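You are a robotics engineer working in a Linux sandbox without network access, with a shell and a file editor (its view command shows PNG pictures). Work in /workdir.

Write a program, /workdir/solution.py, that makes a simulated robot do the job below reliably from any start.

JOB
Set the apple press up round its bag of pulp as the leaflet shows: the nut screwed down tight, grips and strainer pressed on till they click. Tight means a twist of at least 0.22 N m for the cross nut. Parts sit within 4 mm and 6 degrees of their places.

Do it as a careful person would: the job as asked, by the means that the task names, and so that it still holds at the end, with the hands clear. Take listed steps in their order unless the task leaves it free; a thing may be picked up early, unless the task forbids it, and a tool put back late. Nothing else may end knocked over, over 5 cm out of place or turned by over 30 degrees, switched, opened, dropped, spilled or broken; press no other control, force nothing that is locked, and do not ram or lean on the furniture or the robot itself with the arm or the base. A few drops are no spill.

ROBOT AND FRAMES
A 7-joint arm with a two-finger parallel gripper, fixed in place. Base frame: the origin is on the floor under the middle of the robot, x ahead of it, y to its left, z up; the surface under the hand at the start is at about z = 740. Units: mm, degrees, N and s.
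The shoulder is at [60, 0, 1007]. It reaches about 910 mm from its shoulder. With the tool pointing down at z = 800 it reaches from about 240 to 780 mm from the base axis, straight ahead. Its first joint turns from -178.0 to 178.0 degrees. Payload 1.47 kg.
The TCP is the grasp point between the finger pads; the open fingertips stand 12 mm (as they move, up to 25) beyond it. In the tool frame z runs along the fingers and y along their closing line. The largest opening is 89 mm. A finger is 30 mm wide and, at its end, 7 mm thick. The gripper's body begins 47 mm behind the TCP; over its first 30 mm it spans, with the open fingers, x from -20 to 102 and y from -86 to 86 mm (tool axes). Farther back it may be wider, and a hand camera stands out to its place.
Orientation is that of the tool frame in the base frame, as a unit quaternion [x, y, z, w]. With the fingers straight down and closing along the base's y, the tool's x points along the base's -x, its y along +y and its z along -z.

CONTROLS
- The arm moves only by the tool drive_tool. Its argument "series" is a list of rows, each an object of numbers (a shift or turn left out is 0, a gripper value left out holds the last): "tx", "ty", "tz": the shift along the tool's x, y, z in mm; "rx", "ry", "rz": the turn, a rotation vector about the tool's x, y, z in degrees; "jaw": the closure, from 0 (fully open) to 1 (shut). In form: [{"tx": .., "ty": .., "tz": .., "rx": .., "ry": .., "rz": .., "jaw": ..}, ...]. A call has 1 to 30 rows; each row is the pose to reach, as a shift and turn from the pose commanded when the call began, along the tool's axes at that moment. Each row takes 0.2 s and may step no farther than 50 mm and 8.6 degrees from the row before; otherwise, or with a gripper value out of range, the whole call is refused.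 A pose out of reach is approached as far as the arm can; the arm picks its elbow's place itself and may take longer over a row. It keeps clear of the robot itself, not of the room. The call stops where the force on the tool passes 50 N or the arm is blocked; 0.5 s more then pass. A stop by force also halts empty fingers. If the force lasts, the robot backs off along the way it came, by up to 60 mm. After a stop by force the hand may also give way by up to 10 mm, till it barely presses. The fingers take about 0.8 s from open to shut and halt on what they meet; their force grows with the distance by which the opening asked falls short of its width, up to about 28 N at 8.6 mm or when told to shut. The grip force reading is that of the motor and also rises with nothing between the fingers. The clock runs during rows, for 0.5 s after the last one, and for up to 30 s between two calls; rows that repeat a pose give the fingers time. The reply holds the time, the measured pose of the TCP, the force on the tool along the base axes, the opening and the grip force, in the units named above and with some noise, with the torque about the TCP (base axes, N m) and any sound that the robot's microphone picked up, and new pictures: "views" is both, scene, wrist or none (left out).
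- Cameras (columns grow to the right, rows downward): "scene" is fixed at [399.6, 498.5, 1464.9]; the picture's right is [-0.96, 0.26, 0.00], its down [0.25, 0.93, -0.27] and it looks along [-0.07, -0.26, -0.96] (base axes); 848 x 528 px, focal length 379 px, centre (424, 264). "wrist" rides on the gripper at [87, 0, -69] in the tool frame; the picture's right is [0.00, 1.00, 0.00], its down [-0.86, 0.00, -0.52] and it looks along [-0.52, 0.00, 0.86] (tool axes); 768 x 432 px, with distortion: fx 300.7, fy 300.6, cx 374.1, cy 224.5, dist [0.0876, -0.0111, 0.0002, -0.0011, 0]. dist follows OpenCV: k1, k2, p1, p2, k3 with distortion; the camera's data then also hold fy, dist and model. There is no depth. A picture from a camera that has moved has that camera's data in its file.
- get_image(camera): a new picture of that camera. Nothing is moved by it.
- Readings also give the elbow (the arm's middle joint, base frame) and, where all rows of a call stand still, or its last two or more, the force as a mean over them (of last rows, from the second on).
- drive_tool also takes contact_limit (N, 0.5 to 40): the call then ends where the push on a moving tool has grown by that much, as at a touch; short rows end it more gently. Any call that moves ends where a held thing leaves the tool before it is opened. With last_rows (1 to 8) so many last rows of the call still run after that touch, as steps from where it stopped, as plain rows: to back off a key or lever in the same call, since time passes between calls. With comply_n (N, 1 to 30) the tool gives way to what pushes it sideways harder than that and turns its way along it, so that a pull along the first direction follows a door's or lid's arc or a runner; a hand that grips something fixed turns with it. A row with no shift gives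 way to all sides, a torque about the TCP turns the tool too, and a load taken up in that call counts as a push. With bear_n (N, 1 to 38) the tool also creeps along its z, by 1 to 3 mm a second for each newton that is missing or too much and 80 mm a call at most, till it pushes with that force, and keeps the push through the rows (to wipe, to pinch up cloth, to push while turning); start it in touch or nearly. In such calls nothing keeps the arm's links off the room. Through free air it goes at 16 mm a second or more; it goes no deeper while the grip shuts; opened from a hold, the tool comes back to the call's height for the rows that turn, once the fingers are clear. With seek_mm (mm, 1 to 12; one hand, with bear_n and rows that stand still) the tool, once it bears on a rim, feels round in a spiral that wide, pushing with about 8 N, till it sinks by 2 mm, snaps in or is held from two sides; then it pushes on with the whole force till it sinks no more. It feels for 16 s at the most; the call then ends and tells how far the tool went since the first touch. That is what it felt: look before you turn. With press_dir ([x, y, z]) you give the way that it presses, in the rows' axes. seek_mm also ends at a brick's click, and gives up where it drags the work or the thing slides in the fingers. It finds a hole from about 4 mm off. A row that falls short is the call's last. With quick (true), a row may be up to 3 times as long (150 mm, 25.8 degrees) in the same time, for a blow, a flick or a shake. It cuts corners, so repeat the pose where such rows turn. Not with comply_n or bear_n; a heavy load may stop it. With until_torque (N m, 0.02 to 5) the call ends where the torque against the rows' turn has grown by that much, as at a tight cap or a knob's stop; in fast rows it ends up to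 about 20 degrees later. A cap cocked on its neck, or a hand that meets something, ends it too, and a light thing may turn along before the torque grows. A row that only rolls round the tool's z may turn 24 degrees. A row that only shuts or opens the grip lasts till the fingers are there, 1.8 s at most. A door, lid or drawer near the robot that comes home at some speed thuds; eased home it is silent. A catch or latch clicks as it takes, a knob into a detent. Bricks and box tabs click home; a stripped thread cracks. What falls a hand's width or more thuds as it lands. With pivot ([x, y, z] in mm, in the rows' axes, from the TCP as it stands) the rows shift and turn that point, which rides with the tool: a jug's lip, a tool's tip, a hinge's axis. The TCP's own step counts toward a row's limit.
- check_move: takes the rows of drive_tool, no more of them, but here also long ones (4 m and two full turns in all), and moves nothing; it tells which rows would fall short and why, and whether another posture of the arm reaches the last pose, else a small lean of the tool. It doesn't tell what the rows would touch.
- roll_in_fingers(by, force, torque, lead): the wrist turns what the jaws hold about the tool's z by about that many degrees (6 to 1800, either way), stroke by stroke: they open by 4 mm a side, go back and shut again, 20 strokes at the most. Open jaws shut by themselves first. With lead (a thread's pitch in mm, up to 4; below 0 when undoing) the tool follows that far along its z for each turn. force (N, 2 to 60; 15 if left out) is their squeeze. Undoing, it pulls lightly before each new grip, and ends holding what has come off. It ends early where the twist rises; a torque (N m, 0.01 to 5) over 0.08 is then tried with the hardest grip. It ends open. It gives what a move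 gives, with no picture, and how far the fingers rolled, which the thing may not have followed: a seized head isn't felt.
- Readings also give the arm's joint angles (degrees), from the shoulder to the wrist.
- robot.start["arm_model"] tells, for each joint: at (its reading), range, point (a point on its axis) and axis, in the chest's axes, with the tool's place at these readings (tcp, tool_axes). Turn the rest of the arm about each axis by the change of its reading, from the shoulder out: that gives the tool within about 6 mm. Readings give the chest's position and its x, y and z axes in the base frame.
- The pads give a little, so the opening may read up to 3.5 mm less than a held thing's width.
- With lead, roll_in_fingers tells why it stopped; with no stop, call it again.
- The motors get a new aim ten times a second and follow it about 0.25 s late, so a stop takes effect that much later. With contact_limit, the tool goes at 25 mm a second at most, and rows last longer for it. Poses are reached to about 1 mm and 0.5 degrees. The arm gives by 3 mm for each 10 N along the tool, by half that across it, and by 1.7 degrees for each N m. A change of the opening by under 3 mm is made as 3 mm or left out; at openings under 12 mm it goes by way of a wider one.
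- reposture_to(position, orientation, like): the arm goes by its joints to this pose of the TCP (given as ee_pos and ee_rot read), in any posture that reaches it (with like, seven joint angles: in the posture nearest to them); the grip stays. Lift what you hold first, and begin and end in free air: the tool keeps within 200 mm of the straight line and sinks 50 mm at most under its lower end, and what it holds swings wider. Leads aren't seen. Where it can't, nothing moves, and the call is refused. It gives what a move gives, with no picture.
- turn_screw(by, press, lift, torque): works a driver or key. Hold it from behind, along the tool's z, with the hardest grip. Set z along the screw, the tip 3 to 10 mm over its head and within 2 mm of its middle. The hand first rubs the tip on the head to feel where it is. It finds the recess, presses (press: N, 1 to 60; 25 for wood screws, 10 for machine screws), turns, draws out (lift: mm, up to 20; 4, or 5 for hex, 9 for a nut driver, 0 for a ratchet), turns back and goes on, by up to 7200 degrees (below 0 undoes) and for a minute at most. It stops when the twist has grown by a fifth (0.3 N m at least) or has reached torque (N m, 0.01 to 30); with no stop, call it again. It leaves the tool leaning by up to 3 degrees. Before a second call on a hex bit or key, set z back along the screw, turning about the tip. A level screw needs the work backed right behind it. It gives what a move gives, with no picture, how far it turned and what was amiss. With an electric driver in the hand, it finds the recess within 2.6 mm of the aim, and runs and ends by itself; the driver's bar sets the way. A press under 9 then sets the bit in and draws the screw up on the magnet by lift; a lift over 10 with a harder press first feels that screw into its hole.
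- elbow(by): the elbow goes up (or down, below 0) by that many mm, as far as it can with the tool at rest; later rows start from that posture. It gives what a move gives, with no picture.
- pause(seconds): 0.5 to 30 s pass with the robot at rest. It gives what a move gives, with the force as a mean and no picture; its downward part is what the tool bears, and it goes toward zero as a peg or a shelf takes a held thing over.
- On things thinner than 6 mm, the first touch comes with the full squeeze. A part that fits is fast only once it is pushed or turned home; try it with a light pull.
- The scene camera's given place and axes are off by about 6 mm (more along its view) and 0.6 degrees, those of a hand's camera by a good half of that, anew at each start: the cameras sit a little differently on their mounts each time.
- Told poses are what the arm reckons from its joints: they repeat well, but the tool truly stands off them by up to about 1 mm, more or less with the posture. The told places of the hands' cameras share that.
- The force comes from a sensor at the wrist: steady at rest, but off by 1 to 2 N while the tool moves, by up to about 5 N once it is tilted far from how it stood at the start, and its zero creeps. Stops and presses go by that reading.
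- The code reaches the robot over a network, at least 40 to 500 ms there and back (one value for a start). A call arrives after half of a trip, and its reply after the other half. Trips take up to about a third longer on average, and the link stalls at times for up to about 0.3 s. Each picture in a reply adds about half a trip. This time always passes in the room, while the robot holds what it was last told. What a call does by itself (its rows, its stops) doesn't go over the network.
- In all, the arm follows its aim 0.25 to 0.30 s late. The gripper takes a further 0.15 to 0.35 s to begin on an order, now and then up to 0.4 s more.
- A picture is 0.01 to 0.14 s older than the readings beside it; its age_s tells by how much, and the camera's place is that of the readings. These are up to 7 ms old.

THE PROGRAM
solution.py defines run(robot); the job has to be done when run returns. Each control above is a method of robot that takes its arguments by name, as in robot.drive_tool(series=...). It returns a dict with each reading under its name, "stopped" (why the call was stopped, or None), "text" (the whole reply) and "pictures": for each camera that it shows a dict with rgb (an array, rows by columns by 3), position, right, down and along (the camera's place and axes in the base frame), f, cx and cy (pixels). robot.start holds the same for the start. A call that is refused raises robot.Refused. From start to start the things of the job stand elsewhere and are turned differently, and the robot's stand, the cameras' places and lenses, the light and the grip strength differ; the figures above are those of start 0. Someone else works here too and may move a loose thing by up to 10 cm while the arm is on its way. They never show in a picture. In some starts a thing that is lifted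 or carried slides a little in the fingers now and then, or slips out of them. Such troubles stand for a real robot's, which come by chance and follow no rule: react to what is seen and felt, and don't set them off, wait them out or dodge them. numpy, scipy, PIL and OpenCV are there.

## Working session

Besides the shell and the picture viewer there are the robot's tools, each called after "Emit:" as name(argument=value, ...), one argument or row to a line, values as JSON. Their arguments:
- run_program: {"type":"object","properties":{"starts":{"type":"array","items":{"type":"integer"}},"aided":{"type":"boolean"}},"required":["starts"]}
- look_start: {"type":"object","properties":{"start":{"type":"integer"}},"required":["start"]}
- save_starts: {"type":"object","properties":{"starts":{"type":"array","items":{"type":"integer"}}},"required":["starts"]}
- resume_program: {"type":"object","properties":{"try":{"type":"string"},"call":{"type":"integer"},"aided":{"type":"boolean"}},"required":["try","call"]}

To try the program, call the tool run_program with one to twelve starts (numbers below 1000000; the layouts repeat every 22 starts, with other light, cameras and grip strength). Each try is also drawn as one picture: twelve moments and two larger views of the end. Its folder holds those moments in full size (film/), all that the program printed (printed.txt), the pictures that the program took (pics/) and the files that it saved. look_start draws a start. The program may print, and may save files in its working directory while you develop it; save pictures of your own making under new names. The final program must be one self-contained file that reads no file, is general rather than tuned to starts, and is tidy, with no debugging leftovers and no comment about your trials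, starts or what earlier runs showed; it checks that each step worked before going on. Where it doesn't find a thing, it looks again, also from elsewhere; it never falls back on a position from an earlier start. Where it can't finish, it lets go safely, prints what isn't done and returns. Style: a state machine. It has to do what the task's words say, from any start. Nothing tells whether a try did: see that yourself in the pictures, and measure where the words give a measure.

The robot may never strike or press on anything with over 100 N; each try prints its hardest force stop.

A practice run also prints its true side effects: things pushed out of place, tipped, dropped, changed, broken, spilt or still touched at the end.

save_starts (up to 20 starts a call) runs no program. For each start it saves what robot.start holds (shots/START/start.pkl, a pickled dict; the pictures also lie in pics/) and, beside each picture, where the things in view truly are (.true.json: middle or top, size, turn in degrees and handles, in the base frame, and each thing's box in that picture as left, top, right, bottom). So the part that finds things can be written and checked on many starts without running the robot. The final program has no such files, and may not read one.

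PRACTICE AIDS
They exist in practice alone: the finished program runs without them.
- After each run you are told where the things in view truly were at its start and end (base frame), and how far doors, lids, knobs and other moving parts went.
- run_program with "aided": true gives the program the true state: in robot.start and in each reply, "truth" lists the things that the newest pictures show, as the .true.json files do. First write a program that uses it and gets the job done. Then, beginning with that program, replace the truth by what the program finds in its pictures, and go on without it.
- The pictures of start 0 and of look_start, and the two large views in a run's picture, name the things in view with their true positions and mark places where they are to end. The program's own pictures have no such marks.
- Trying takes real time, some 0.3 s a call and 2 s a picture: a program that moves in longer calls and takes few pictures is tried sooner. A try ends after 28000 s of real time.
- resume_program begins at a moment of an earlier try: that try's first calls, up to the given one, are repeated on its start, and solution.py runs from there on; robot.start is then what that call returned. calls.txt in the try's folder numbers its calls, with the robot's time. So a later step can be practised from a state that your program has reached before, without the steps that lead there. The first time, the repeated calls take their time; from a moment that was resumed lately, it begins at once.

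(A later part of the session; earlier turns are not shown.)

```bash
cd /workdir; cat src/f_planning.py
```

```text
# ---------------------------------------------------------------- choosing a grasp

def all_round(z, width):
    return [((0, 0, z), turn(z=a)[:3, 0], width, 0.0) for a in range(0, 180, 15)]


def slat(k, z, cost, hoop=0.0):
    return apply(turn(z=SLAT * k), (79.6 + hoop / 2, 0, z)), turn(z=SLAT * k)[:3, 0], 8.8 + hoop, cost


X, Y = np.eye(3)[:2]
SLATS = [((77.5, 0, 97), X, 13.0, 0.0), *[slat(k, 97, 0.3) for k in (-5, -4, -3, -2, 2, 3, 4, 5)],
         *[slat(k, 8, 2.0) for k in (-5, -2, 0, 2, 5)], *[slat(k, 30, 0.5, 2.0) for k in (-5, 5)]]
# Where the pads may take a part: a point, the closing line, the width there and a cost.
HANDLES = {
    "green half": SLATS, "red half": SLATS,
    "pin": all_round(96, 18.8) + all_round(99, 18.8),
    "half plate": [((CRIB, y, 27), X, 22.0, abs(y) / 50) for y in range(-24, 25, 8)] + [((37.6, 0, 7), X, 73.5, 3.0)]
    + [((x, y, 6.8), UP, 13.6, 2.0) for x, y in ((10, -24), (10, 24), (65, 0))],
    "block": [((x, 0, 16), Y, 22.0, abs(x) / 25) for x in range(-40, 41, 10)]
    + [((x, 0, 12), axis, width, 3.0) for x in (-53, -20, 0, 20, 53) for axis, width in ((Y, 22.0), (UP, 24.0))],
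    "thrust plate": all_round(20, 33.6),
    "nut": [((0, 0, 16), Y, 30.0, 0.0), ((0, 0, 8), Y, 30.0, 1.0), ((0, 0, 12), UP, 24.0, 0.0)]
    + [((x, 0, z), X, 9.6, 0.0) for x in (-PEG_X, PEG_X) for z in (32, 35)],
    "grip": all_round(27, 24.0) + [((0, 0, 22), UP, 44.0, 1.0)],
    "dish": [((x, 0, 35), X, 3.0, 0.3) for x in (-48.5, 48.5)]
    + [((x, y, 35), Y, 3.0, 0.5) for x in (-24, 24) for y in (-26.5, 26.5)]
    + [((x, 0, z), Y, 56.0, 2.0 * (z < 20)) for x in (-28, 28) for z in (10, 34)] + [((x, 0, 22), UP, 44.0, 2.0) for x in (-40, 40)],
    "strainer": all_round(31, 27.6) + all_round(35, 27.6),
}
BITES = {4: 0.6, 8: 0.15, 12: 0.0}
SIDEWAYS = {-11: 0.8, -8: 0.3, 0: 0.0, 8: 0.3, 11: 0.8}
STEEPEST, TIGHTEST, FAR, BACK = 72.0, 1.0, 16.0, 36.0
CELL, CELLS = 5, 600
FIT, SHIFT, TIP, TOPPLE, DRAG = "fit it", "shift it on the bench", "tip it upright", "let it topple", "drag it"


class Grasps:
    """All the ways to hold one kind of part, as poses of the tool in the part's frame."""

    def __init__(self, kind):
        rows = []
        for point, across, width, cost in HANDLES[kind]:
            first = unit(np.cross(np.cross(across, UP if abs(across[2]) < 0.5 else Y), across))
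            for y, angle in itertools.product((across, -across), range(0, 360, 10)):
                frame = shift(*point)
                frame[:3, :3] = np.c_[np.cross(y, first), y, first] @ turn(y=angle)[:3, :3]
                rows += [(frame @ shift(-side, 0, bite - fingertip(width)), width, cost + BITES[bite] + SIDEWAYS[side])
                         for bite in BITES for side in SIDEWAYS]
        self.shape, self.heavy, self.fits = SHAPES[kind], kind in HALVES, {}
        self.tools, self.widths, self.costs = (np.array(column) for column in zip(*rows))
        self.tips = np.array([fingertip(width) for width in self.widths])
        if kind == "pin":
            eyes = self.tools[:, :3, :3] @ CAMERA_AT + self.tools[:, :3, 3]
            shaft_span = np.degrees(np.arccos((unit(eyes) * unit(eyes - 80 * UP)).sum(1)))
            off_centre = np.degrees(np.arccos(-(unit(eyes) * (self.tools[:, :3, :3] @ CAMERA_VIEW)).sum(1)))
            self.costs += 0.3 * (np.maximum(13 - shaft_span, 0) + np.maximum(off_centre - 26, 0))

    def suit(self, purpose):
        """Which grasps suit a purpose: the nut is fitted along its axis, and is only lifted by its hub."""
        if self.shape is not SHAPES["nut"]:
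            return np.ones(len(self.tools), bool)
        along_axis = (self.tools[:, 2, 2] < -0.999) & (length(self.tools[:, :2, 3]) < 1)
        return {TIP: self.widths < 12, FIT: along_axis}.get(purpose, self.widths > 12)

    def above(self, pose, floor):
        """Which grasps lean no more than they may and keep the hand above the floor, with the part at this pose."""
        upward, heights = pose[2, :3] @ self.tools[:, :3, :3], self.tools[:, :3, 3] @ pose[2, :3] + pose[2, 3]
        tips = self.tips * upward[:, 2] - 15 * np.abs(upward[:, 0]) - (self.widths / 2 + 16) * np.abs(upward[:, 1])
        usable = (heights + tips > floor + 2) & (-upward[:, 2] > np.cos(np.radians(STEEPEST)))
        for width in np.unique(self.widths):
            these = usable & (self.widths == width)
            lowest = np.minimum(finger_shape(width + 11).lowest(upward[these]), HAND.lowest(upward[these]) - 4)
            usable[these] = heights[these] + lowest > floor + 2
        return usable

    def twists(self, pose):
        """For each grasp, a cost for the twist of a heavy part's weight about the closing line."""
        pads = self.tools[:, :3, 3] + self.tools[:, :3, 2] * (self.tips[:, None] - 8)
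        levers = np.abs(np.cross(self.shape.balance - pads, self.tools[:, :3, 1]) @ pose[2, :3]) * self.heavy
        return np.where(levers < 42, (levers / 28) ** 2, np.inf)

    def fit(self, k):
        """Whether the hand touches the part with its pads alone."""
        if k not in self.fits:
            self.fits[k] = all(gap((shape, self.tools[k]), (self.shape, np.eye(4))) > 1.0
                               for shape in (finger_shape(self.widths[k] + 5), HAND))
        return self.fits[k]


def gap(one, other):
    """A lower bound of the distance between two things, each (shape, pose), up to FAR."""
    least = FAR
    for (shape, pose), (body, place) in ((one, other), (other, one)):
        between = inverse(place) @ pose
        middle = apply(between, shape.middle)
        if length(middle - np.clip(middle, body.low, body.high)) > shape.radius + FAR:
            return FAR
        points = apply(between, shape.points)
        points = points[((points > body.low - FAR) & (points < body.high + FAR)).all(1)]
        if len(points):
            least = min(least, body.distance(points).min())
    return least


def misses(part, tools, opening):
    return all(gap((finger_shape(opening), tool), part) > 1 for tool in tools)


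def rises_past(part, tool, opening):
    """Whether open fingers can go straight up from a part."""
    return misses(part, [shift(z=z) @ tool for z in (0, 6, 14, 28, 40, 55, 80, 110)], opening)


def first_of(moves):
    return next(filter(None, moves), None)


def standing_at(height, shape, pose):
    """The pose, raised or lowered till the shape's lowest point is at a height."""
    return shift(z=height - apply(pose, shape.corners)[:, 2].min()) @ pose


def solids_of(things):
    return [apply(pose, corners) for shape, pose in things for corners, _ in shape.solids]


def relief(solids, room=0):
    """A map of the base frame from above: the top of the highest convex solid within this room of each cell."""
    tops = np.full((CELLS, CELLS), -1e4, np.float32)
    for corners in sorted(solids, key=lambda corners: corners[:, 2].max()):
        cv2.fillConvexPoly(tops, cv2.convexHull(np.int32(corners[:, :2] / CELL + CELLS / 2)), corners[:, 2].max())
    return cv2.dilate(tops, cv2.getStructuringElement(cv2.MORPH_ELLIPSE, (2 * room // CELL + 1,) * 2))


def cheapest_walk(costs):
    """A column for each row of a table, from the middle one by neighbours back to it, with the least sum of costs."""
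    middle = costs.shape[1] // 2
    totals, walk = [np.where(np.arange(costs.shape[1]) == middle, 0, np.inf)], [middle]
    for row in costs[1:]:
        totals.append(row + minimum_filter1d(totals[-1], 3))
    for total in totals[-2::-1]:
        first = max(walk[0] - 1, 0)
        walk.insert(0, first + total[first:walk[0] + 2].argmin())
    return walk


class Move:
    """What is to be done with a part: where the tool picks it and how the tool then holds it (both in the
    part's frame), its width there, the opening to come with, how far it comes in along the fingers,
    and the poses on the part's way, the last one its goal."""

    def __init__(self, part, purpose, pick, tool, width, opening, back, route):
        self.part, self.purpose, self.pick, self.tool, self.width = part, purpose, pick, tool, width
        self.opening, self.back, self.route, self.origin = opening, back, route, part.pose


class Planner:
    """Chooses grasps that the arm reaches and that keep the hand clear of everything."""
    RISES = (20, 55, 100, 160, 230)

    def __init__(self, site, kinematics):
        self.site, self.kinematics, self.grasps = site, kinematics, {}

    def grasps_of(self, kind):
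        if kind not in self.grasps:
            self.grasps[kind] = Grasps(kind)
        return self.grasps[kind]

    def postures(self, tools):
        """The joint angles for tool poses, and a cost for each that is infinite out of reach."""
        keys = np.round(np.c_[tools[:, :3, 3] / 14, tools[:, :3, 1:3].reshape(-1, 6) * 12]).astype(int)
        _, first, which = np.unique(keys, axis=0, return_index=True, return_inverse=True)
        joints, reached = self.kinematics.solve(tools[first])
        lifts = np.clip(BENCH_Z + SPINDLE_Z + 70 - tools[first, 2, 3], 50, 110)
        lifted, liftable = self.kinematics.solve([shift(z=lift) @ tool for lift, tool in zip(lifts, tools[first])])
        strain = np.maximum(self.kinematics.strain(joints), self.kinematics.strain(lifted))
        strain[~reached | ~liftable | (np.abs(lifted - joints).max(1) > 60)] = np.inf
        lean = np.degrees(np.arccos(np.clip(-tools[:, 2, 2], -1, 1)))
        slant = np.degrees(np.arccos(np.clip(-tools[:, 2, :3] @ CAMERA_VIEW, -1, 1)))
        return joints[which.ravel()], strain[which.ravel()] + 0.5 * (lean / 45) ** 2 + 0.3 * (slant / 50) ** 2 + np.abs(tools[:, 2, 1])

    def clearance(self, tools, opening, joints, but=()):
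        """How near the hand and arm come to anything at these tool poses and above the first and last of them."""
        centres, radii = self.kinematics.links(joints)
        things, least = self.site.things(*but) + self.site.bounds, min(FAR, (centres[:, 2] - radii).min() - self.site.bench_z)
        ends = [tools[0]] + [tools[-1]] * bool(np.abs(tools[-1] - tools[0])[:2].max() > 0.1)
        for tool in [*tools[::-1], *(shift(z=rise) @ end for rise in self.RISES for end in ends)]:
            balls = centres + tool[:3, 3] - tools[-1][:3, 3]
            for shape, pose in things:
                least = min(least, gap((finger_shape(opening), tool), (shape, pose)), gap((HAND, tool), (shape, pose)) - 1.5)
                if shape is not self.site.bounds[-1][0]:
                    least = min(least, (shape.distance(apply(inverse(pose), balls)) - radii).min())
                if least < TIGHTEST:
                    return least
        return least

    def crowding(self, tools, opening, joints, but=()):
        """A cost that grows as the clearance shrinks."""
        clear = self.clearance(tools, opening, joints, but)
        if clear < TIGHTEST or len(tools) > 1 and not self.kinematics.can_follow(tools):
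            return np.inf
        return 5 / clear - 5 / FAR

    def tilted(self, part, angle):
        """The part's pose with its far side raised by an angle, as fingers that reach out so will leave it."""
        outward = unit((part.centre - self.kinematics.shoulder) * [1, 1, 0])
        pose = about(part.centre, turn(*angle * np.cross(outward, UP))) @ part.pose
        return standing_at(part.heights.min(), part.shape, pose)

    def choose(self, parts, purpose, routes, shun, tilt=0.0):
        """The best move of one of the parts along one of the routes, or None.  Shunned grasps cost more."""
        if not routes:
            return None
        grasps, floor = self.grasps_of(parts[0].kind), self.site.bench_z
        origins, goals = [self.tilted(part, tilt) for part in parts], [route[-1] for route in routes]
        pickable = [grasps.suit(purpose) & grasps.above(origin, floor) for origin in origins]
        placeable = np.array([grasps.above(goal, floor) for goal in goals])
        pick_joints, pick_costs = self.posture_table(origins, grasps, pickable & placeable.any(0))
        place_joints, place_costs = self.posture_table(goals, grasps, placeable & np.isfinite(pick_costs).any(0))
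        if purpose != TIP:
            pick_costs += [grasps.twists(origin) for origin in origins]
            place_costs += [grasps.twists(goal) for goal in goals]
        costs = pick_costs[:, None] + place_costs[None] + grasps.costs
        for tool in shun:
            costs += 0.8 * (np.einsum("nij,ij->n", grasps.tools[:, :3, :3], tool[:3, :3]) > 2.9)
        known, best, lowest = {}, None, np.inf
        for p, r, k in zip(*np.unravel_index(np.argsort(costs, axis=None), costs.shape)):
            cost, part, tool, width = costs[p, r, k], parts[p], grasps.tools[k], grasps.widths[k]
            if cost >= lowest - 0.1 or len(known) > (400 if best else 2500):
                break
            if not grasps.fit(k):
                continue
            grasp, opening = origins[p] @ tool, width + 11 + tilt / 3
            ends = [([pose @ tool for pose in routes[r]], width + 8, place_joints[r, k]), ([grasp], opening, pick_joints[p, k])]
            keys = [(np.round(np.array(tools)[[0, -1], :3] * [30, 30, 30, 1]).astype(int).tobytes(), wide) for tools, wide, _ in ends]
            for key, end in zip(keys, ends):
                if key not in known and cost + sum(known.get(key, 0) for key in keys) < lowest:
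                    known[key] = self.crowding(*end, [part])
            cost += sum(known.get(key, np.inf) for key in keys)
            back = self.way_in(part, grasp, opening, pick_joints[p, k]) if cost < lowest else None
            if back is not None:
                best, lowest = Move(part, purpose, inverse(part.pose) @ grasp, tool, width, opening, back, routes[r]), cost
                best.cost = cost
        return best

    def way_in(self, part, grasp, opening, joints):
        """0 if the fingers can come straight down to a grasp, BACK if they can come in lengthwise, else None."""
        if rises_past(part, grasp, opening):
            return 0.0
        tools = [grasp @ shift(z=-BACK * share) for share in (1, 0.6, 0.3, 0)]
        if misses(part, tools, opening) and self.clearance(tools, opening, joints, [part]) > TIGHTEST:
            return BACK if self.clearance(tools[:1], opening, joints) > TIGHTEST else None
        return None

    def best_route(self, part, hold, width, routes):
        """The best of the routes for a part that sits so in the fingers, or None if none is open."""
        ways = [np.array(route) @ inverse(hold) for route in routes]
        joints, costs = self.postures(np.array([tools[-1] for tools in ways]))
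        best, lowest = None, np.inf
        for k in np.argsort(costs)[:40]:
            low = min(apply(ways[k][-1], shape.corners)[:, 2].min() for shape in (HAND, finger_shape(width + 8)))
            if costs[k] < lowest and low > self.site.bench_z + 1:
                cost = costs[k] + self.crowding(ways[k], width + 8, joints[k], [part])
                best, lowest = (routes[k], cost) if cost < lowest else (best, lowest)
        return best

    def skyline(self, part):
        """A relief for a carried part to keep above.  Loose things may have been moved, and missing ones be anywhere."""
        site = self.site
        floor = site.bench_z + max([20] + [SHAPES[kind].high[2] for kind in STOCK if site.missing(kind)])
        rooms = ((site.bounds, 10), (site.things(part), 20), ([thing for thing in site.loose if thing is not part], 110))
        return np.max([relief(solids_of(things), room) for things, room in rooms], 0).clip(floor) + 22

    def skimming(self, joints, carried, skyline, pulls):
        """The tool's pose at these joint angles, drawn outward by each of the pulls and lowered onto the skyline."""
        tool = self.kinematics.forward(joints)[0][0]
        links = [centre + lathe((radius, -radius), (radius, radius)) for centre, radius in zip(*self.kinematics.links(joints))]
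        depths = relief([corners * [1, 1, -1] for corners in links + solids_of((shape, tool @ pose) for shape, pose in carried)])
        rows, columns = np.nonzero(depths > -1e4)
        cells = np.int32(np.round(np.outer(pulls, unit((tool[:3, 3] - self.kinematics.shoulder)[:2])) / CELL))
        return [shift(CELL * x, CELL * y, (skyline[rows + y, columns + x] + depths[rows, columns]).max()) @ tool for x, y in cells]

    def low_way(self, part, carried, first, last):
        """Tool poses from one posture to another that are no higher than need be for the arm and for what it
        carries, each (shape, pose in the tool's frame).  None if the arm can't follow them."""
        postures = np.r_[[first] * 5, np.linspace(first, last, 8 + int(np.abs(last - first).sum() / 5)), [last] * 5]
        skyline, pulls, steps = self.skyline(part), np.arange(-180, 181, 15), np.arange(len(postures))
        table = np.array([self.skimming(joints, carried, skyline, pulls) for joints in postures])
        needs = table[..., 2, 3].copy()
        for _ in range(4):
            joints, reached = self.kinematics.solve(table)
            effort = np.reshape(1e4 * ~reached + 80 * self.kinematics.strain(joints), (len(table), -1))
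            walk = cheapest_walk(table[..., 2, 3] + 0.15 * np.abs(pulls) + effort)
            way, heights = table[steps, walk], (needs[steps, walk] - 40 * np.maximum(np.abs(steps[:, None] - steps) - 2, 0)).max(1)
            heights[[0, -1]] = np.maximum(heights[[0, -1]], self.kinematics.forward([first, last])[0][:, 2, 3])
            way[:, 2, 3] = np.minimum(np.maximum.accumulate(heights), np.maximum.accumulate(heights[::-1])[::-1])
            joints, reached = self.kinematics.solve(way)
            if reached.all() and np.abs(np.diff(joints, axis=0)).max() < 30:
                return way
            table[..., 2, 3] = np.maximum(table[..., 2, 3], way[:, 2, 3:])
        return None

    def posture_table(self, poses, grasps, usable):
        """Joint angles and costs for each pose of a part and each grasp; infinite costs for those not usable."""
        joints, costs = np.zeros((*usable.shape, 7), np.float32), np.full(usable.shape, np.inf)
        for which, ks in zip(*(batches(index, 40000) for index in np.nonzero(usable))):
            joints[which, ks], costs[which, ks] = self.postures(np.array(poses)[which] @ grasps.tools[ks])
        return joints, costs

    def pressing(self, point, pitches, way=(np.eye(4),)):
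        """The best tool pose that has the shut fingertips on a point from above and can go a way from there, or None."""
        tools = np.array([shift(*point) @ tool_down(heading, pitch) @ shift(z=-fingertip(0))
                          for heading in range(0, 360, 15) for pitch in pitches])
        joints, costs = self.postures(way[-1] @ tools)
        costs = np.maximum(costs, self.postures(tools)[1]) + 20 * (1 + tools[:, 2, 2])
        for k in np.flatnonzero(np.isfinite(costs)):
            costs[k] += self.crowding([shift(z=8 + 12 * abs(tools[k, 2, 0])) @ step @ tools[k] for step in way], 0, joints[k])
        return tools[costs.argmin()] if np.isfinite(costs.min()) else None

    def view_of(self, part):
        """A tool pose over the press from which the hand camera sees a part there."""
        way = bearing(part.centre - self.kinematics.shoulder)
        views = np.array([viewpoint(part.centre, way + side, 25, max(BENCH_Z + 480 - part.centre[2], 200))
                          for side in range(90, 271, 30)])
        return views[self.postures(views)[1].argmin()]

    def next_move(self, parts, routes, shun):
        """A move that gains something; else one that lays a part where there is such a move; else one that changes anything."""
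        move, rests = self.gaining_move(parts, routes, shun), RESTS[parts[0].kind]
        for tilt, part in itertools.product((0, 16, 22, 28), parts):
            for rest in [resting(part.shape, -part.pose[2, :3]), *rests[:2] * (tilt == 0)]:
                move = move or self.shifting(part, [rest], shun, lambda: self.gaining_move([part], routes, ()), tilt)
        for rest, part in itertools.product(rests[:2], parts):
            if move is None and np.abs(rest[2, :3] - part.pose[2, :3]).max() > 0.3:
                move = self.toppling(part, rest, shun)
        return move or first_of(map(self.dragging, parts)) or self.clearing(parts[0], shun)

    def clearing(self, part, shun):
        """A move that lays a part on a free spot of the bench, in any way; None if there is no grasp."""
        poses = [*RESTS[part.kind], grounded(part.shape, -part.pose[2, :3])]
        return first_of(self.choose([part], SHIFT, self.to_free_spots(part, [pose]), shun) for pose in poses)

    def gaining_move(self, parts, routes, shun):
        """The move that fits one of the parts, else one that stands a part upright, else None."""
        kind, upright = parts[0].kind, RESTS[parts[0].kind][0]
        move = None if kind in HALVES and parts[0].pose[2, 2] < 0.8 else self.choose(parts, FIT, routes, shun)
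        for part in parts:
            if move is None and part.pose[2, 2] < 0.8 < upright[2, 2]:
                move = self.tipping(part, shun) or self.shifting(part, [upright], shun, lambda: True)
            if move is None and part.pose[2, 2] < -0.5 and upright[2, 2] > 0.8:
                move = self.toppling(part, upright, shun)
        return move

    def toppling(self, part, rest, shun):
        """A move that sets a part down leaning as little as can be from a resting pose, into which it surely falls."""
        def leaning(angle):
            downs = [[-(turn(*turn(z=way)[:3, 0] * lean) @ rest)[2, :3] for lean in (angle, angle + 10)] for way in range(0, 360, 90)]
            return [grounded(part.shape, down) for down, further in downs if resting(part.shape, further)[2, :3] @ rest[2, :3] > 0.9]
        return first_of(self.choose([part], TOPPLE, self.to_free_spots(part, leaning(angle)), shun) for angle in (20, 35, 50, 60))

    def to_free_spots(self, part, poses):
        """Routes that set a part down in one of these poses, turned any way, where the bench is free."""
        return [[shift(*spot + UP * z) @ turn(z=yaw) @ pose for z in (25, 0)]
                for spot in self.free_spots(part) for pose in poses for yaw in range(0, 360, 30)]

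    def shifting(self, part, poses, shun, useful, tilt=0.0):
        """A move to a free spot of the bench, where the part, in one of these poses, has to pass a test."""
        here, routes = part.pose, self.to_free_spots(part, poses)
        for _ in range(12):
            move = self.choose([part], SHIFT, routes, shun, tilt)
            if move is None:
                break
            part.pose = move.route[-1]
            passed, part.pose = useful(), here
            if passed:
                return move
            routes = [route for route in routes if np.abs(route[-1] - move.route[-1])[:3, :3].max() > 0.1]
        return None

    def tipping(self, part, shun):
        """The move that rolls a nut or a basket half from its side over its bottom rim; None for any other part."""
        site, shape, bore = self.site, part.shape, part.pose[:3, 2]
        if part.kind not in ("nut", *HALVES) or abs(bore[2]) > 0.7 or part.heights.min() > site.bench_z + 3:
            return None
        axis, angle = unit(np.cross(bore, UP)), angle_between(bore, UP)
        rim = min(apply(part.pose, shape.corners[shape.corners[:, 2] < 0.5]), key=lambda corner: corner[2])
        route = [standing_at(part.heights.min() + 0.6, shape, about(rim, turn(*axis * angle * share)) @ part.pose)
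                 for share in np.linspace(0, 1, 10)[1:]]
        if not site.on_bench(apply(route[-1], shape.balance), 0.3 * shape.radius) \
                or any(gap((shape, pose), thing) < 2 for pose in route[1:] for thing in site.things(part)):
            return None
        return self.choose([part], TIP, [route], shun)

    def dragging(self, part):
        """The move that draws a part over the bench by the fingertips on its top, to where it is handier; or None."""
        site, points, balance = self.site, apply(part.pose, part.shape.points), apply(part.pose, part.shape.balance)
        others = site.things(part) + site.bounds
        least = [min(gap(part, other) - 2, 4) for other in others]
        point = points[(length((points - balance)[:, :2]) - 20 * points[:, 2]).argmin()]
        pulls = np.array([turn(z=way)[:3, 0] * far for way in range(0, 360, 20) for far in (50, 100, 160)])
        for pull in pulls[np.argsort(self.handiness(part, (part.centre + pulls) * [1, 1, 0] + site.bench_z * UP))]:
            way = [shift(*pull * share) for share in np.linspace(0, 1, 6)]
            if not site.on_press(part) and site.on_bench(balance + pull, 40) \
                    and all(gap((part.shape, step @ part.pose), other) > room for step in way for other, room in zip(others, least)):
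                tool = self.pressing(point, (0, 20, 40, 55), way)
                if tool is not None:
                    tool = inverse(part.pose) @ tool
                    return Move(part, DRAG, tool, tool, 0, 0, 0, [step @ part.pose for step in way])
        return None

    def handiness(self, part, spots):
        """A cost for each point of the bench as a place for a part: low where there is room and the arm is at ease."""
        site, flat = self.site, apply(inverse(self.site.press.pose), spots)[:, :2]
        room = np.minimum(flat - site.low, site.high - flat).min(-1) + 30
        for (shape, pose), z in itertools.product(site.things(part), (8, 66)):
            room = np.minimum(room, shape.distance(apply(inverse(pose), spots + z * UP)))
        room -= part.shape.radius
        reach = length((spots - self.kinematics.shoulder)[:, :2])
        return np.maximum(70 - room, 0) + 0.3 * np.abs(reach - 450) + 0.03 * length(spots - part.centre) + 1e4 * (room < 12)

    def free_spots(self, part, count=3):
        """The handiest points of the bench, apart from each other."""
        site, chosen = self.site, []
        grid = np.dstack(np.meshgrid(*[np.arange(a + 60, b - 59, 20) for a, b in zip(site.low, site.high)]))
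        spots = apply(site.press.pose, level(grid.reshape(-1, 2), 0))
        cost = self.handiness(part, spots)
        while len(chosen) < count and cost.min() < 1e4:
            chosen.append(spots[cost.argmin()])
            cost[length(spots - chosen[-1]) < 90] = np.inf
        return chosen
```

```bash
cd /workdir; cat src/g_steps.py src/h_job.py | head -c 29000
```

```text
# ---------------------------------------------------------------- the leaflet's steps

class Step:
    """A part's place in the press's frame, the ways to it as shifts from that place, and the turns that it may
    have there.  Its bearers, each a thing's number in the assembly and a point of it, are what it has to meet;
    its gate, given likewise, is what it has to get past on the way.  A part that has to be fastened stands
    proud of its place till it is.  From less than the slack over its goal, it can only slide home."""

    def __init__(self, kind, place, ways, bearers, turns=(0,), proud=0.0, gate=(), slack=2.5):
        self.kind, self.place, self.ways, self.turns, self.proud = kind, place, ways, turns, proud
        self.bearers, self.gate, self.slack = bearers, gate, slack

    def frame(self, assembly, bearers=()):
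        """The press's frame, moved as the bearers are off their seats."""
        if self.kind == "grip":
            return assembly[NUT].pose
        press, bearers = assembly[PRESS].pose, bearers or self.bearers
        meant = np.array([point for _, point in bearers], float)
        found = np.array([apply(inverse(press) @ assembly[k].pose @ inverse(assembly[k].seat), point) for k, point in bearers])
        yaw = wrap(bearing(found[-1] - found[0]) - bearing(meant[-1] - meant[0])) * (length((meant[-1] - meant[0])[:2]) > 10)
        return press @ shift(*found.mean(0)) @ turn(z=yaw) @ shift(*-meant.mean(0))

    def concerned(self, assembly):
        """The parts of the assembly that this one has to meet or get past."""
        return [assembly[k] for k in sorted({k for k, _ in [*self.bearers, *self.gate]} - {PRESS})]

    def routes(self, frame):
        return [[frame @ shift(*offset) @ self.place @ turn(z=angle) for offset in [*way, (0, 0, self.proud)]]
                for way in self.ways for angle in self.turns]

    def seats(self, frame):
        """The poses that a part may have in its place, or nearly in it."""
        turns = range(0, 180, 10) if self.kind == "nut" else (0,)
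        return [frame @ shift(z=z) @ self.place @ turn(z=angle) for z in (0, 5, 11) for angle in turns]

    def seat_of(self, part, frame):
        """The place, with that of its turns that is nearest to the part's."""
        yaw = bearing((inverse(frame @ self.place) @ part.pose)[:2, 0])
        return self.place @ turn(z=yaw if self.turns is ANY_TURN else min(self.turns, key=lambda angle: abs(wrap(yaw - angle))))

    def has(self, part, frame, fastened):
        """Whether a part is in its place.  One that is fastened there can only be off by the error of the measure."""
        over, within = (0.0, 5.0) if fastened else (self.proud, 3.5)
        offset, middle = inverse(frame @ self.seat_of(part, frame)) @ part.pose, part.shape.middle
        miss = apply(offset, middle) - middle
        if self.kind == "block" and offset[2, 3] + CRIB * abs(offset[2, 0]) + 11 * abs(offset[2, 1]) > 2.4:
            return False
        return length(miss - UP * np.clip(miss[2], 0, over)) < within and length(as_vector(offset)[3:]) < 5


def from_above(height):
    return [[(0, 0, height)]]


def block_step(layer, side):
    """A block lies in the notches of the two battens or blocks under it."""
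    frame, under = turn(z=90 * layer) @ shift(0, CRIB * side, 178 + 16 * layer), HALF_PLATES + 2 * layer
    return Step("block", frame, from_above(18), [(under + k, apply(frame, (x, 0, 0))) for k, x in enumerate((CRIB, -CRIB))], END_FOR_END)


def half_plate_step(side):
    """A half plate goes down between the spindle and the basket's rib; the second one lies true to the first."""
    gate = [(PRESS, BAG_Z * UP), (BASKET + (side < 0), (72 * side, 0, BAG_Z))]
    bearers = gate if side > 0 else [(HALF_PLATES, (0, -CRIB, BAG_Z)), gate[0], (HALF_PLATES, (0, CRIB, BAG_Z))]
    return Step("half plate", shift(z=BAG_Z) @ turn(z=90 - 90 * side), [[(10 * side, 0, 33), (0, 0, 33)]], bearers, gate=gate)


ANY_TURN, END_FOR_END = range(0, 360, 15), (0, 180)
PRESS, BASKET, HALF_PLATES, NUT = 0, 2, 6, 15
THRUST_Z, NUT_Z = 234.0, 260.0
BY_PRESS = [(PRESS, TRAY_Z * UP)]
LEAFLET = [
    *[Step(kind, shift(z=TRAY_Z) @ turn(z=90 - 90 * side), [[(6 * side, 0, 92), (6 * side, 0, 3.5), (0, 0, 3.5)]], BY_PRESS)
      for kind, side in (("green half", 1), ("red half", -1))],
    *[Step("pin", shift(0, PIN_Y * side, 77.5), from_above(89),
           [(k, (0, PIN_Y * side, BAG_Z)) for k in (PRESS, BASKET, BASKET + 1, BASKET + 1)], ANY_TURN, slack=8) for side in (1, -1)],
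    *[half_plate_step(side) for side in (1, -1)],
    *[block_step(layer, side) for layer in range(3) for side in (1, -1)],
    Step("thrust plate", shift(z=THRUST_Z), from_above(SPINDLE_Z - THRUST_Z + 10), BY_PRESS, ANY_TURN),
    Step("nut", shift(z=NUT_Z), from_above(SPINDLE_Z - NUT_Z + 10), BY_PRESS, ANY_TURN, 11.5),
    *[Step("grip", shift(PEG_X * side, 0, 19.2), from_above(30), [(NUT, None)], ANY_TURN, 1.3, slack=14) for side in (1, -1)],
    Step("dish", shift(DISH_X), [[(x, y, 9), (0, 0, 9)] for x, y in ((-58, 0), (-14, 62), (-14, -62))], BY_PRESS, END_FOR_END, slack=4),
    Step("strainer", shift(OUTLET_X, 0, 58), from_above(26), BY_PRESS, ANY_TURN, 1.0),
]


# ---------------------------------------------------------------- the job

NEAR_PRESS = np.array([2.0, 2.0, 1.0, 0.15, 0.15, 0.3])
SLIDES = (4, 8, 12, -5)
SLIPS = [shift(x) for x in (3, -3, 6, -6)] + [turn(y=angle) for angle in (9, -9, 20, -20)]
HOPS = [(0, 0), (1.4, 0), (-1.4, 0), (0, 1.4), (0, -1.4), (2, 2), (-2, -2), (2, -2), (-2, 2)]
ON_THREAD = np.array([1.5, 1.5, 5.0, 0.5, 0.5, 6.0])
WRIST_END, CRANK, TIGHT, FIRMEST = 168.0, 46.0, 0.38, 44.0


class Job:
    """A state machine: each state is a method that returns the next state."""
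    TRIES = 16

    def __init__(self, robot):
        self.robot, self.arm = robot, Arm(robot)
        self.site = self.planner = self.move = None
        self.steps, self.tries, self.shunned, self.lost = list(LEAFLET), 0, [], []
        self.held = self.hold = self.first_hold = self.grasped_at = self.planned_in = self.placed = None
        self.drift, self.trail, self.tight_at = np.eye(4), [], 0.0
        self.fastened = self.doubtful = self.shaken = False

    @property
    def step(self):
        return self.steps[0]

    @property
    def frame(self):
        return self.step.frame(self.site.assembly)

    def run(self):
        state = self.survey
        while state:
            try:
                state = state()
            except Exception as trouble:
                print(f"{self.steps[0].kind if self.steps else 'end'}: {trouble}")
                state = self.recover if self.steps else None

    # ---- moving and looking

    @property
    def carried(self):
        """The hand and what it holds, each as (shape, pose in the tool's frame)."""
        hand = [(finger_shape(self.arm.opening), np.eye(4)), (HAND, np.eye(4))]
        return hand + ([(self.held.shape, self.hold)] if self.held else [])

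    def is_clear(self, tool):
        """Whether the hand and what it holds have room at a tool pose."""
        standing = self.site.things(self.held) + self.site.bounds if self.site else []
        return all(gap((shape, tool @ pose), other) > 10 for shape, pose in self.carried for other in standing)

    def can_stand(self, tool, opening):
        """Whether the arm reaches a pose, and has ample room there and above it."""
        joints, reached = self.arm.kinematics.solve(tool)
        return reached[0] and (self.planner is None or self.planner.clearance([tool], opening, joints[0]) > 10)

    def travel(self, goal, opening=None):
        """Carries the hand and what it holds over everything on the bench to a pose."""
        points = np.vstack(solids_of([*self.carried, (finger_shape(0), np.eye(4))]))
        way = self.arm.kinematics.forward(np.linspace(*self.arm.joints_to(goal), 15))[0]
        hang = max(-(points @ pose[2, :3]).min() for pose in (self.arm.aim, *way, goal))
        self.arm.travel(goal, max(BENCH_Z + SPINDLE_Z, self.site.top if self.site else 0) + 60 + hang, self.is_clear, opening)

    def skim(self, goal):
        """Carries the held part to a pose as low as is safe, so that it can't fall far."""
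        way = self.planner.low_way(self.held, self.carried, *self.arm.joints_to(goal))
        self.log("low way", way is not None and len(way))
        if way is None:
            self.travel(goal)
        else:
            self.arm.follow([*way, goal])

    def views_of(self, point, distance, rolls=range(-180, 180, 30)):
        """Pictures of a point from above and from three sides, as far as the arm gets there."""
        pictures, way, kinematics = [], bearing(point - self.arm.kinematics.shoulder), self.arm.kinematics
        for side, pitches in ((180, (31, 15, 40)), *[(side, (0, 15, 40, 52)) for side in (265, 95, 20)]):
            choices = list(itertools.product(pitches, rolls))
            views = np.array([viewpoint(point, way + side, pitch, distance, roll) for pitch, roll in choices])
            costs = kinematics.strain(kinematics.solve(views)[0]) + [2 * pitches.index(pitch) + abs(roll) / 180 for pitch, roll in choices]
            view = next((view for view in views[np.argsort(costs)] if self.can_stand(view, MAX_OPENING)), None)
            if view is not None:
                self.travel(view, MAX_OPENING)
                pictures.append(self.arm.look())
        return pictures

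    def sweep(self, aside=0.0):
        """Pictures of the whole bench, which the scene camera tells the direction of."""
        arm, shoulder = self.arm, self.arm.kinematics.shoulder
        scene = Picture(self.robot.get_image(camera="scene")["pictures"]["scene"], Camera())
        bench = scene.on_level(np.argwhere(scene.colours[::4, ::4] == BENCH)[:, ::-1] * 4, BENCH_Z) - shoulder
        ways = bearing(bench[length(bench[:, :2]) < 900].T)
        middle = (np.mean(np.percentile(ways, [2, 98])) if len(ways) > 50 else 0) + aside
        ways = np.minimum(middle + np.arange(-60, 61, 30), 104 - np.arange(40, -1, -10))
        pictures = []
        for way in ways if bearing(arm.pose[:3, 3] - shoulder) < ways.mean() else ways[::-1]:
            self.travel(shift(*shoulder[:2]) @ turn(z=way) @ shift(470, 0, BENCH_Z + 420) @ tool_down(180, 32), MAX_OPENING)
            pictures.append(arm.look())
        return pictures

    def read_hold(self, picture):
        """Measures how the part sits in the fingers: as it was grasped, as it was last seen, slid or swung."""
        part, tool, others = self.held, self.arm.pose, self.seen_things(self.held)
        pads, last = tool @ shift(z=fingertip(self.move.width) - 8), tool @ self.hold
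        down = -unit(UP - tool[2, 1] * tool[:3, 1])
        guesses = [(0, tool @ self.first_hold, WIDE), (0.03, last, COARSE[1:])]
        guesses += [(0.03, last, WIDE)] * (self.hold is not self.first_hold)
        guesses += [(0.05, shift(*slide * down) @ last, WIDE) for slide in SLIDES]
        guesses += [(0.06, pads @ slip @ inverse(pads) @ last, COARSE[1:]) for slip in SLIPS if part.kind != "pin"]
        rating, kk = -1, 0
        for cost, guess, rounds in guesses:
            if rating < 0.6 or cost < 0.06:
                pose = in_fingers(part.shape, guess, pads, picture, rounds + FINE, others)
                merit = support(part.shape, pose, [picture], others) - cost
                kk = cost if merit > rating else kk
                rating, part.pose = (merit, pose) if merit > rating else (rating, part.pose)
        self.log("hold", rating, kk, as_vector(inverse(pads) @ part.pose @ inverse(self.first_hold) @ inverse(tool) @ pads))
        if rating < 0.25:
            self.doubtful = True
            raise Trouble("it isn't seen in the fingers")
        self.hold = inverse(tool) @ part.pose

    def has_hold(self):
        return self.arm.opening > max(self.move.width - 5.5, 0.6)

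    def check_hold(self):
        if not self.has_hold():
            raise Trouble("it left the fingers")

    def seen_things(self, *but):
        """The things of the site where the latest picture of the press has them."""
        return [(shape, self.drift @ pose) for shape, pose in self.site.things(*but)]

    def read_press(self, picture, part):
        """Measures how far the press stands from where the arm, in this posture, takes it to be."""
        frame = self.site.press.pose @ shift(z=BAG_Z)
        self.drift = fit([thing for thing in self.site.assembly if thing is not part], [picture], NEAR_PRESS, frame,
                         WIDE[1:] + FINE, [(part.shape, self.drift @ part.pose)])
        self.log("press", as_vector(inverse(frame) @ self.drift @ frame))

    def read_part(self, part):
        """Measures a part at the press in a new picture, and tells how well the picture bears it out."""
        picture = self.arm.look()
        self.read_press(picture, part)
        if part.kind == "grip" and self.placed:
            on_nut = inverse(self.frame) @ part.pose
            self.site.refresh([self.site.assembly[NUT]], picture, self.drift)
            part.pose = self.frame @ on_nut
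        others, guesses, spread = self.seen_things(part), [self.drift @ part.pose], LOOSE
        if part.kind in HALVES:
            guesses = [best_fit(part.kind, guesses[0], [picture], others, LOOSE)[1].pose, *guesses]
        if part.kind == "nut" and self.step.kind == "nut" and length((part.pose - self.site.press.pose)[:2, 3]) < 5:
            guesses = [self.drift @ self.site.press.pose @ shift(z=NUT_Z + height) @ turn(z=angle)
                       for height in (0, 5, 10) for angle in range(0, 180, 6)]
            guesses, spread = sorted(guesses, key=lambda pose: -likeness(part.shape, pose, [picture], others))[:4], ON_THREAD
        rating, pose = best_refined(part.shape, guesses, [picture], spread, WIDE[len(guesses) == 1:] + FINE, others)
        part.pose = inverse(self.drift) @ pose
        self.site.refresh(self.step.concerned(self.site.assembly), picture, self.drift)
        return rating, picture

    def tool_for(self, pose):
        """The tool's pose that has the held part at this pose of the site."""
        return self.drift @ pose @ inverse(self.hold)

    def rise(self, height):
        """Goes straight up, gently at first, as far as the arm reaches."""
        poses = [shift(z=z) @ self.arm.aim for z in (3, 8, 16, 30, 50, 80, height) if z <= height]
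        reached = self.arm.kinematics.solve(poses)[1]
        self.arm.follow([pose for k, pose in enumerate(poses) if k < 4 or reached[k]], or_short=True)

    def forget(self, *parts):
        """Has parts searched for, beginning where they were last."""
        self.lost += [part for part in parts if part in self.site.loose]
        self.site.loose = [thing for thing in self.site.loose if thing not in parts]

    def log(self, *values):
        pass

    # ---- states

    def survey(self):
        arm, sweep = self.arm, self.sweep(15 * (self.tries % 3) * (-1) ** self.tries)
        sight_fingers(sweep, arm.pose, arm.opening)
        view = TopView(sweep, shift(z=BENCH_Z), (-100, -700), (800, 700))
        rated = [best_fit("press", guess, sweep, []) for guess in view.guesses(SHAPES["press"], np.eye(4), 3)]
        rating, press = max(rated, key=lambda pair: pair[0], default=(0, None))
        if rating < 0.3:
            raise Trouble("the press isn't in view")
        pictures = sweep + self.views_of(apply(press.pose, 90 * UP), 370, (0,))
        rated = [best_fit("press", press.pose @ turn(z=yaw), pictures, []) for yaw in range(-14, 15, 7)]
        press = max(rated, key=lambda pair: pair[0])[1]
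        upright = shift(*press.pose[:3, 3]) @ turn(z=bearing(press.pose[:2, 0]))
        press.pose = fit([(press.shape, upright), (SHAPES["spindle"], upright)], pictures, (6, 6, 2, 0, 0, 3), upright,
                         COARSE[1:] + FINE + FINE, camera=arm.camera) @ upright
        self.log("press rating", rate(press, pictures, []), support(*press, pictures, []), likeness(*press, pictures, []), as_vector(press.pose), as_vector(arm.camera.mount))
        if rate(press, pictures, []) < 0.52:
            raise Trouble("the press isn't seen well")
        self.site = Site(press, pictures, arm.kinematics.shoulder)
        self.site.take_stock(pictures)
        self.planner, self.tries = Planner(self.site, arm.kinematics), 0
        self.log("survey", as_vector(press.pose), as_vector(arm.camera.mount), [k for k in STOCK if self.site.missing(k)])
        return self.plan

    def plan(self):
        if not self.steps:
            return self.finish
        self.tries += 1
        if self.tries > self.TRIES:
            return self.give_up
        step = self.step
        parts = [thing for thing in self.site.loose if thing.kind == step.kind]
        if not parts:
            raise Trouble("it isn't in view")
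        self.placed = next((part for part in parts if step.has(part, self.frame, self.fastened)), None)
        if self.placed:
            self.travel(self.planner.view_of(self.placed), MAX_OPENING)
            return self.inspect
        strays = sorted(filter(self.site.on_press, self.site.loose), key=lambda part: -part.centre[2])
        if strays[1:] or strays and strays[0].kind != step.kind:
            self.move = self.planner.clearing(strays[0], self.shunned)
        else:
            self.move = self.planner.next_move(strays or parts, step.routes(self.frame), self.shunned)
        if self.move is None:
            self.forget(*strays[:1] or parts)
            raise Trouble("no grasp fits")
        self.planned_in = self.frame
        self.log("plan", step.kind, self.move.purpose, getattr(self.move, "cost", 0), self.move.part.centre, apply(self.move.tool, [0, 0, fingertip(self.move.width)]), self.move.tool[2, [0, 2]])
        return self.approach

    def approach(self):
        """Goes over the part and checks that it and its neighbours still lie as they were seen."""
        move, site, part = self.move, self.site, self.move.part
        ready, before = part.pose @ move.pick @ shift(z=-move.back), part.centre
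        height = max(ready[2, 3] + 55, site.bench_z + 150)
        hovers = [shift(z=height - pose[2, 3]) @ pose for pose in (ready @ shift(z=-back) for back in (60, 30, 0))]
        self.travel(next((pose for pose in hovers[:-1] if self.can_stand(pose, move.opening)), hovers[-1]), move.opening)
        self.drift = np.eye(4)
        if site.on_press(part):
            rating, picture = self.read_part(part)
        else:
            picture = self.arm.look()
            rating = site.find_again(part, picture)
        self.log("seen", rating, part.centre - before)
        if rating < Site.LIKELY:
            part.pose = move.origin
            self.forget(part)
        self.forget(*site.review([picture], before, 0.25))
        if self.lost:
            return self.search
        change = as_vector(inverse(move.origin) @ part.pose)
        if length(part.centre - before) > 9 or length(change[3:]) > 12:
            return self.plan
        return self.drag if move.purpose == DRAG else self.grasp

    def drag(self):
        """Draws a part over the bench with the shut fingertips on its top; how it then lies has to be seen."""
        arm, move = self.arm, self.move
        tool = move.part.pose @ move.pick
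        arm.follow([shift(z=arm.aim[2, 3] - tool[2, 3]) @ tool, shift(z=25) @ tool])
        if not arm.move(shift(z=-4) @ tool, 3, contact_limit=3):
            arm.bear(arm.line(move.route[-1] @ inverse(move.origin) @ arm.aim, 6), 5)
            move.part.pose = move.route[-1]
        self.log("dragged", arm.pose[:3, 3] - tool[:3, 3], arm.force, arm.stopped)
        self.rise(80)
        self.forget(move.part)
        return self.search

    def grasp(self):
        arm, move = self.arm, self.move
        goal = self.grasped_at = self.drift @ move.part.pose @ move.pick
        ready = goal @ shift(z=-move.back)
        arm.follow([shift(z=arm.aim[2, 3] - ready[2, 3]) @ ready, shift(z=50) @ ready])
        arm.settle(shift(z=42) @ ready, 0.8)
        if not arm.drive(arm.line(ready, 5) + arm.line(goal, 5, ready), contact_limit=5):
            if length((arm.pose - goal)[:3, 3]) > 2.5:
                raise Trouble("the fingers met something on the way down")
            arm.move(shift(z=1) @ arm.aim)
        arm.set_opening(0)
        self.log("grasp", arm.opening, move.width, as_vector(inverse(self.grasped_at) @ arm.pose), arm.force)
        if not -4.5 < arm.opening - move.width < 2.5 or arm.opening < 0.6:
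            raise Trouble("the fingers didn't close on it")
        self.hold = self.first_hold = inverse(move.tool)
        self.drift, self.doubtful = np.eye(4), False
        if move.purpose == TIP:
            return self.tip
        self.held = move.part
        return self.lift

    def tip(self):
        """Rolls a part upright, with its weight on the bench."""
        arm, move = self.arm, self.move
        aside = self.grasped_at @ inverse(move.origin @ move.tool)
        rows, last = [], arm.aim
        for pose in move.route:
            rows += arm.line(aside @ pose @ move.tool, start=last)
            last = rows[-1]
        if not arm.drive(rows + [last], contact_limit=12):
            raise Trouble("it met something on the bench")
        self.log("tipped", arm.opening, arm.force, arm.torque)
        self.held = move.part
        return self.release

    def lift(self):
        self.fastened, self.arm.heard = False, ""
        if not self.arm.move(shift(z=8) @ self.arm.aim, 4, contact_limit=15):
            self.check_hold()
            self.held = None
            raise Trouble("it is stuck")
        self.rise(40)
        self.log("lifted", self.arm.opening, self.arm.force, self.arm.torque)
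        self.check_hold()
        self.read_hold(self.arm.look())
        return self.carry

    def carry(self):
        """Takes the part to the start of its route; if it has slid in the fingers, of a route that is still open."""
        move = self.move
        if self.has_slid():
            routes = self.step.routes(self.planned_in) if move.purpose == FIT else [move.route]
            move.route = self.planner.best_route(self.held, self.hold, move.width, routes)
            if move.route is None:
                raise Trouble("it has slid too far in the fingers")
            move.tool = inverse(self.hold)
        self.skim(shift(z=4) @ self.tool_for(move.route[0]))
        self.check_hold()
        return self.line_up

    def has_slid(self):
        slip = as_vector(self.hold @ self.move.tool)
        return length(slip[:3]) > 4 or length(slip[3:]) > 4

    def line_up(self):
        """Takes the part along its route to just over its place, measuring on the way."""
        arm, move = self.arm, self.move
        for k in range(len(move.route) - 1):
            if k and not arm.move(self.tool_for(move.route[k]), 5, contact_limit=5):
                raise Trouble("it met something on the way in")
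            if k == 0 or move.route[k][2, 3] < move.route[k - 1][2, 3] - 1:
                self.centre_on(k)
            self.trail.append(arm.aim)
        return self.lower

    def centre_on(self, k):
        """Brings the held part to a pose of its route by what the pictures show of it and of what it has to meet."""
        arm, move, site = self.arm, self.move, self.site
        for _ in range(3):
            before, picture = self.tool_for(move.route[k]), arm.look()
            self.read_hold(picture)
            if move.purpose == FIT:
                self.held.pose = inverse(self.drift) @ self.held.pose
                self.read_press(picture, self.held)
                self.held.pose = inverse(self.drift) @ arm.pose @ self.hold
                site.refresh(self.step.concerned(site.assembly), picture, self.drift)
                move.route = [self.frame @ inverse(self.planned_in) @ pose for pose in move.route]
                self.log("frame", as_vector(inverse(site.press.pose) @ self.frame), as_vector(inverse(self.planned_in) @ self.frame))
                self.planned_in = self.frame
            if self.has_slid() and self.planner.best_route(self.held, self.hold, move.width, [move.route]) is None:
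                raise Trouble("it has slid too far in the fingers")
            change = as_vector(inverse(before) @ self.tool_for(move.route[k]))
            arm.settle(self.tool_for(move.route[k]))
            self.check_hold()
            if length(change[:3]) < 3 and length(change[3:]) < 3:
                break

    def descend(self, aside):
        """Lowers the part, shifted aside, till it touches.  Tells how far over its goal it then is."""
        arm, goal = self.arm, self.tool_for(self.move.route[-1])
        if self.move.purpose == FIT and self.step.gate:
            gate = self.step.frame(self.site.assembly, self.step.gate)
            over = shift(*aside) @ self.tool_for(gate @ inverse(self.frame) @ self.move.route[-1])
            way = [shift(z=arm.aim[2, 3] - goal[2, 3]) @ over] * 2
            if not arm.drive(way + arm.line(shift(z=18) @ over, 1.5, way[0]), contact_limit=3.5):
                return arm.pose[2, 3] - goal[2, 3]
        goal = shift(*aside) @ goal
        way = [shift(z=arm.aim[2, 3] - goal[2, 3]) @ goal] * 2
        way += arm.line(shift(z=-5) @ goal, max(1.2, (way[0][2, 3] - goal[2, 3] + 5) / 27), way[0])
        arm.drive(way, contact_limit=3.5)
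        return arm.pose[2, 3] - goal[2, 3]

    def next_aside(self, aside, idle, hops):
        """Where to try next, from how the readings at the touch differ from the idle ones: the way that a bevel
        pushes the part, else away from the spot of the rim round it that it stands on, else round about."""
        arm, press = self.arm, self.drift @ self.site.press.pose
        force, torque = arm.force - idle[0], 1000 * (arm.torque - idle[1])
        if length(force[:2]) > 1.4 and length(aside) < 3:
            return aside + 0.9 * unit(force[:2])
        if self.step.gate and force[2] > 2 and length(aside) < 4:
            spot = arm.pose[:2, 3] + (torque[[1, 0]] * [-1, 1] + (arm.pose @ self.hold - arm.pose)[2, 3] * force[:2]) / force[2]
            self.log("spot", (spot - press[:2, 3]) @ press[:2, :2])
            return aside - 1.2 * unit(spot - press[:2, 3])
        return press[:2, :2] @ next(hops, (0, 0))

    def lower(self):
        """Lowers the part till it touches.  If that comes too early, it measures again and tries beside."""
        arm, step, fitting = self.arm, self.step, self.move.purpose == FIT
        slack, hops, aside = step.slack if fitting else 4.0, iter(HOPS), np.zeros(2)
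        for attempt in range(len(HOPS) + 1 if fitting else 2):
            if attempt:
                arm.move(shift(z=self.tool_for(self.move.route[-2])[2, 3] - arm.aim[2, 3]) @ arm.aim, 6)
                self.centre_on(-2)
            idle, height = (arm.force, arm.torque), self.descend(aside)
            self.check_hold()
            self.log("lowered", attempt, height, bool(arm.stopped), aside @ self.site.press.pose[:2, :2])
            if fitting and height >= slack:
                height -= arm.pose[2, 3]
                if attempt and step.bearers is BY_PRESS and step.turns is ANY_TURN:
                    arm.bear([arm.aim] * 2, 8, seek_mm=4)
                else:
                    arm.drive([shift(z=-2) @ arm.aim] * 3)
                height += arm.pose[2, 3]
                self.log("pushed", height, (arm.force - idle[0]) @ self.site.press.pose[:3, :3])
            if height < slack:
                return self.start_thread if step.kind == "nut" and fitting else self.release
            aside = self.next_aside(aside, idle, hops)
        raise Trouble("it doesn't go into its place")

    def start_thread(self):
        """Gives the nut its first part of a turn, bearing on it lightly."""
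        arm, centre = self.arm, (self.arm.aim @ self.hold)[:3, 3]
        angles = np.arange(6, min(180, WRIST_END - arm.joints[6]), 6)
        arm.bear([about(centre, turn(z=-angle)) @ arm.aim for angle in angles], 3, until_torque=0.3)
        self.log('started', 'z', (inverse(self.drift @ self.site.press.pose) @ arm.pose @ self.hold)[2, 3], 'j7', arm.joints[6], 'F', arm.force, 'T', arm.torque, arm.opening, arm.stopped)
        return self.release

    def release(self):
        arm, part, move = self.arm, self.held, self.move
        part.pose, self.held, self.trail = inverse(self.drift) @ arm.pose @ self.hold, None, []
        arm.set_opening(move.width + 8)
        if move.purpose == TOPPLE or not rises_past(part, part.pose @ move.tool, move.width + 8):
            arm.move(arm.aim @ shift(z=-BACK), 8, opening=move.width + 14)
        self.rise(70 if arm.aim[2, 3] < BENCH_Z + 260 else 45)
        if move.purpose == FIT:
            self.placed, self.fastened = part, "snap" in arm.heard
            part.pose = shift(z=min(0, move.route[-1][2, 3] - part.pose[2, 3])) @ part.pose
            return self.inspect
        if move.
```

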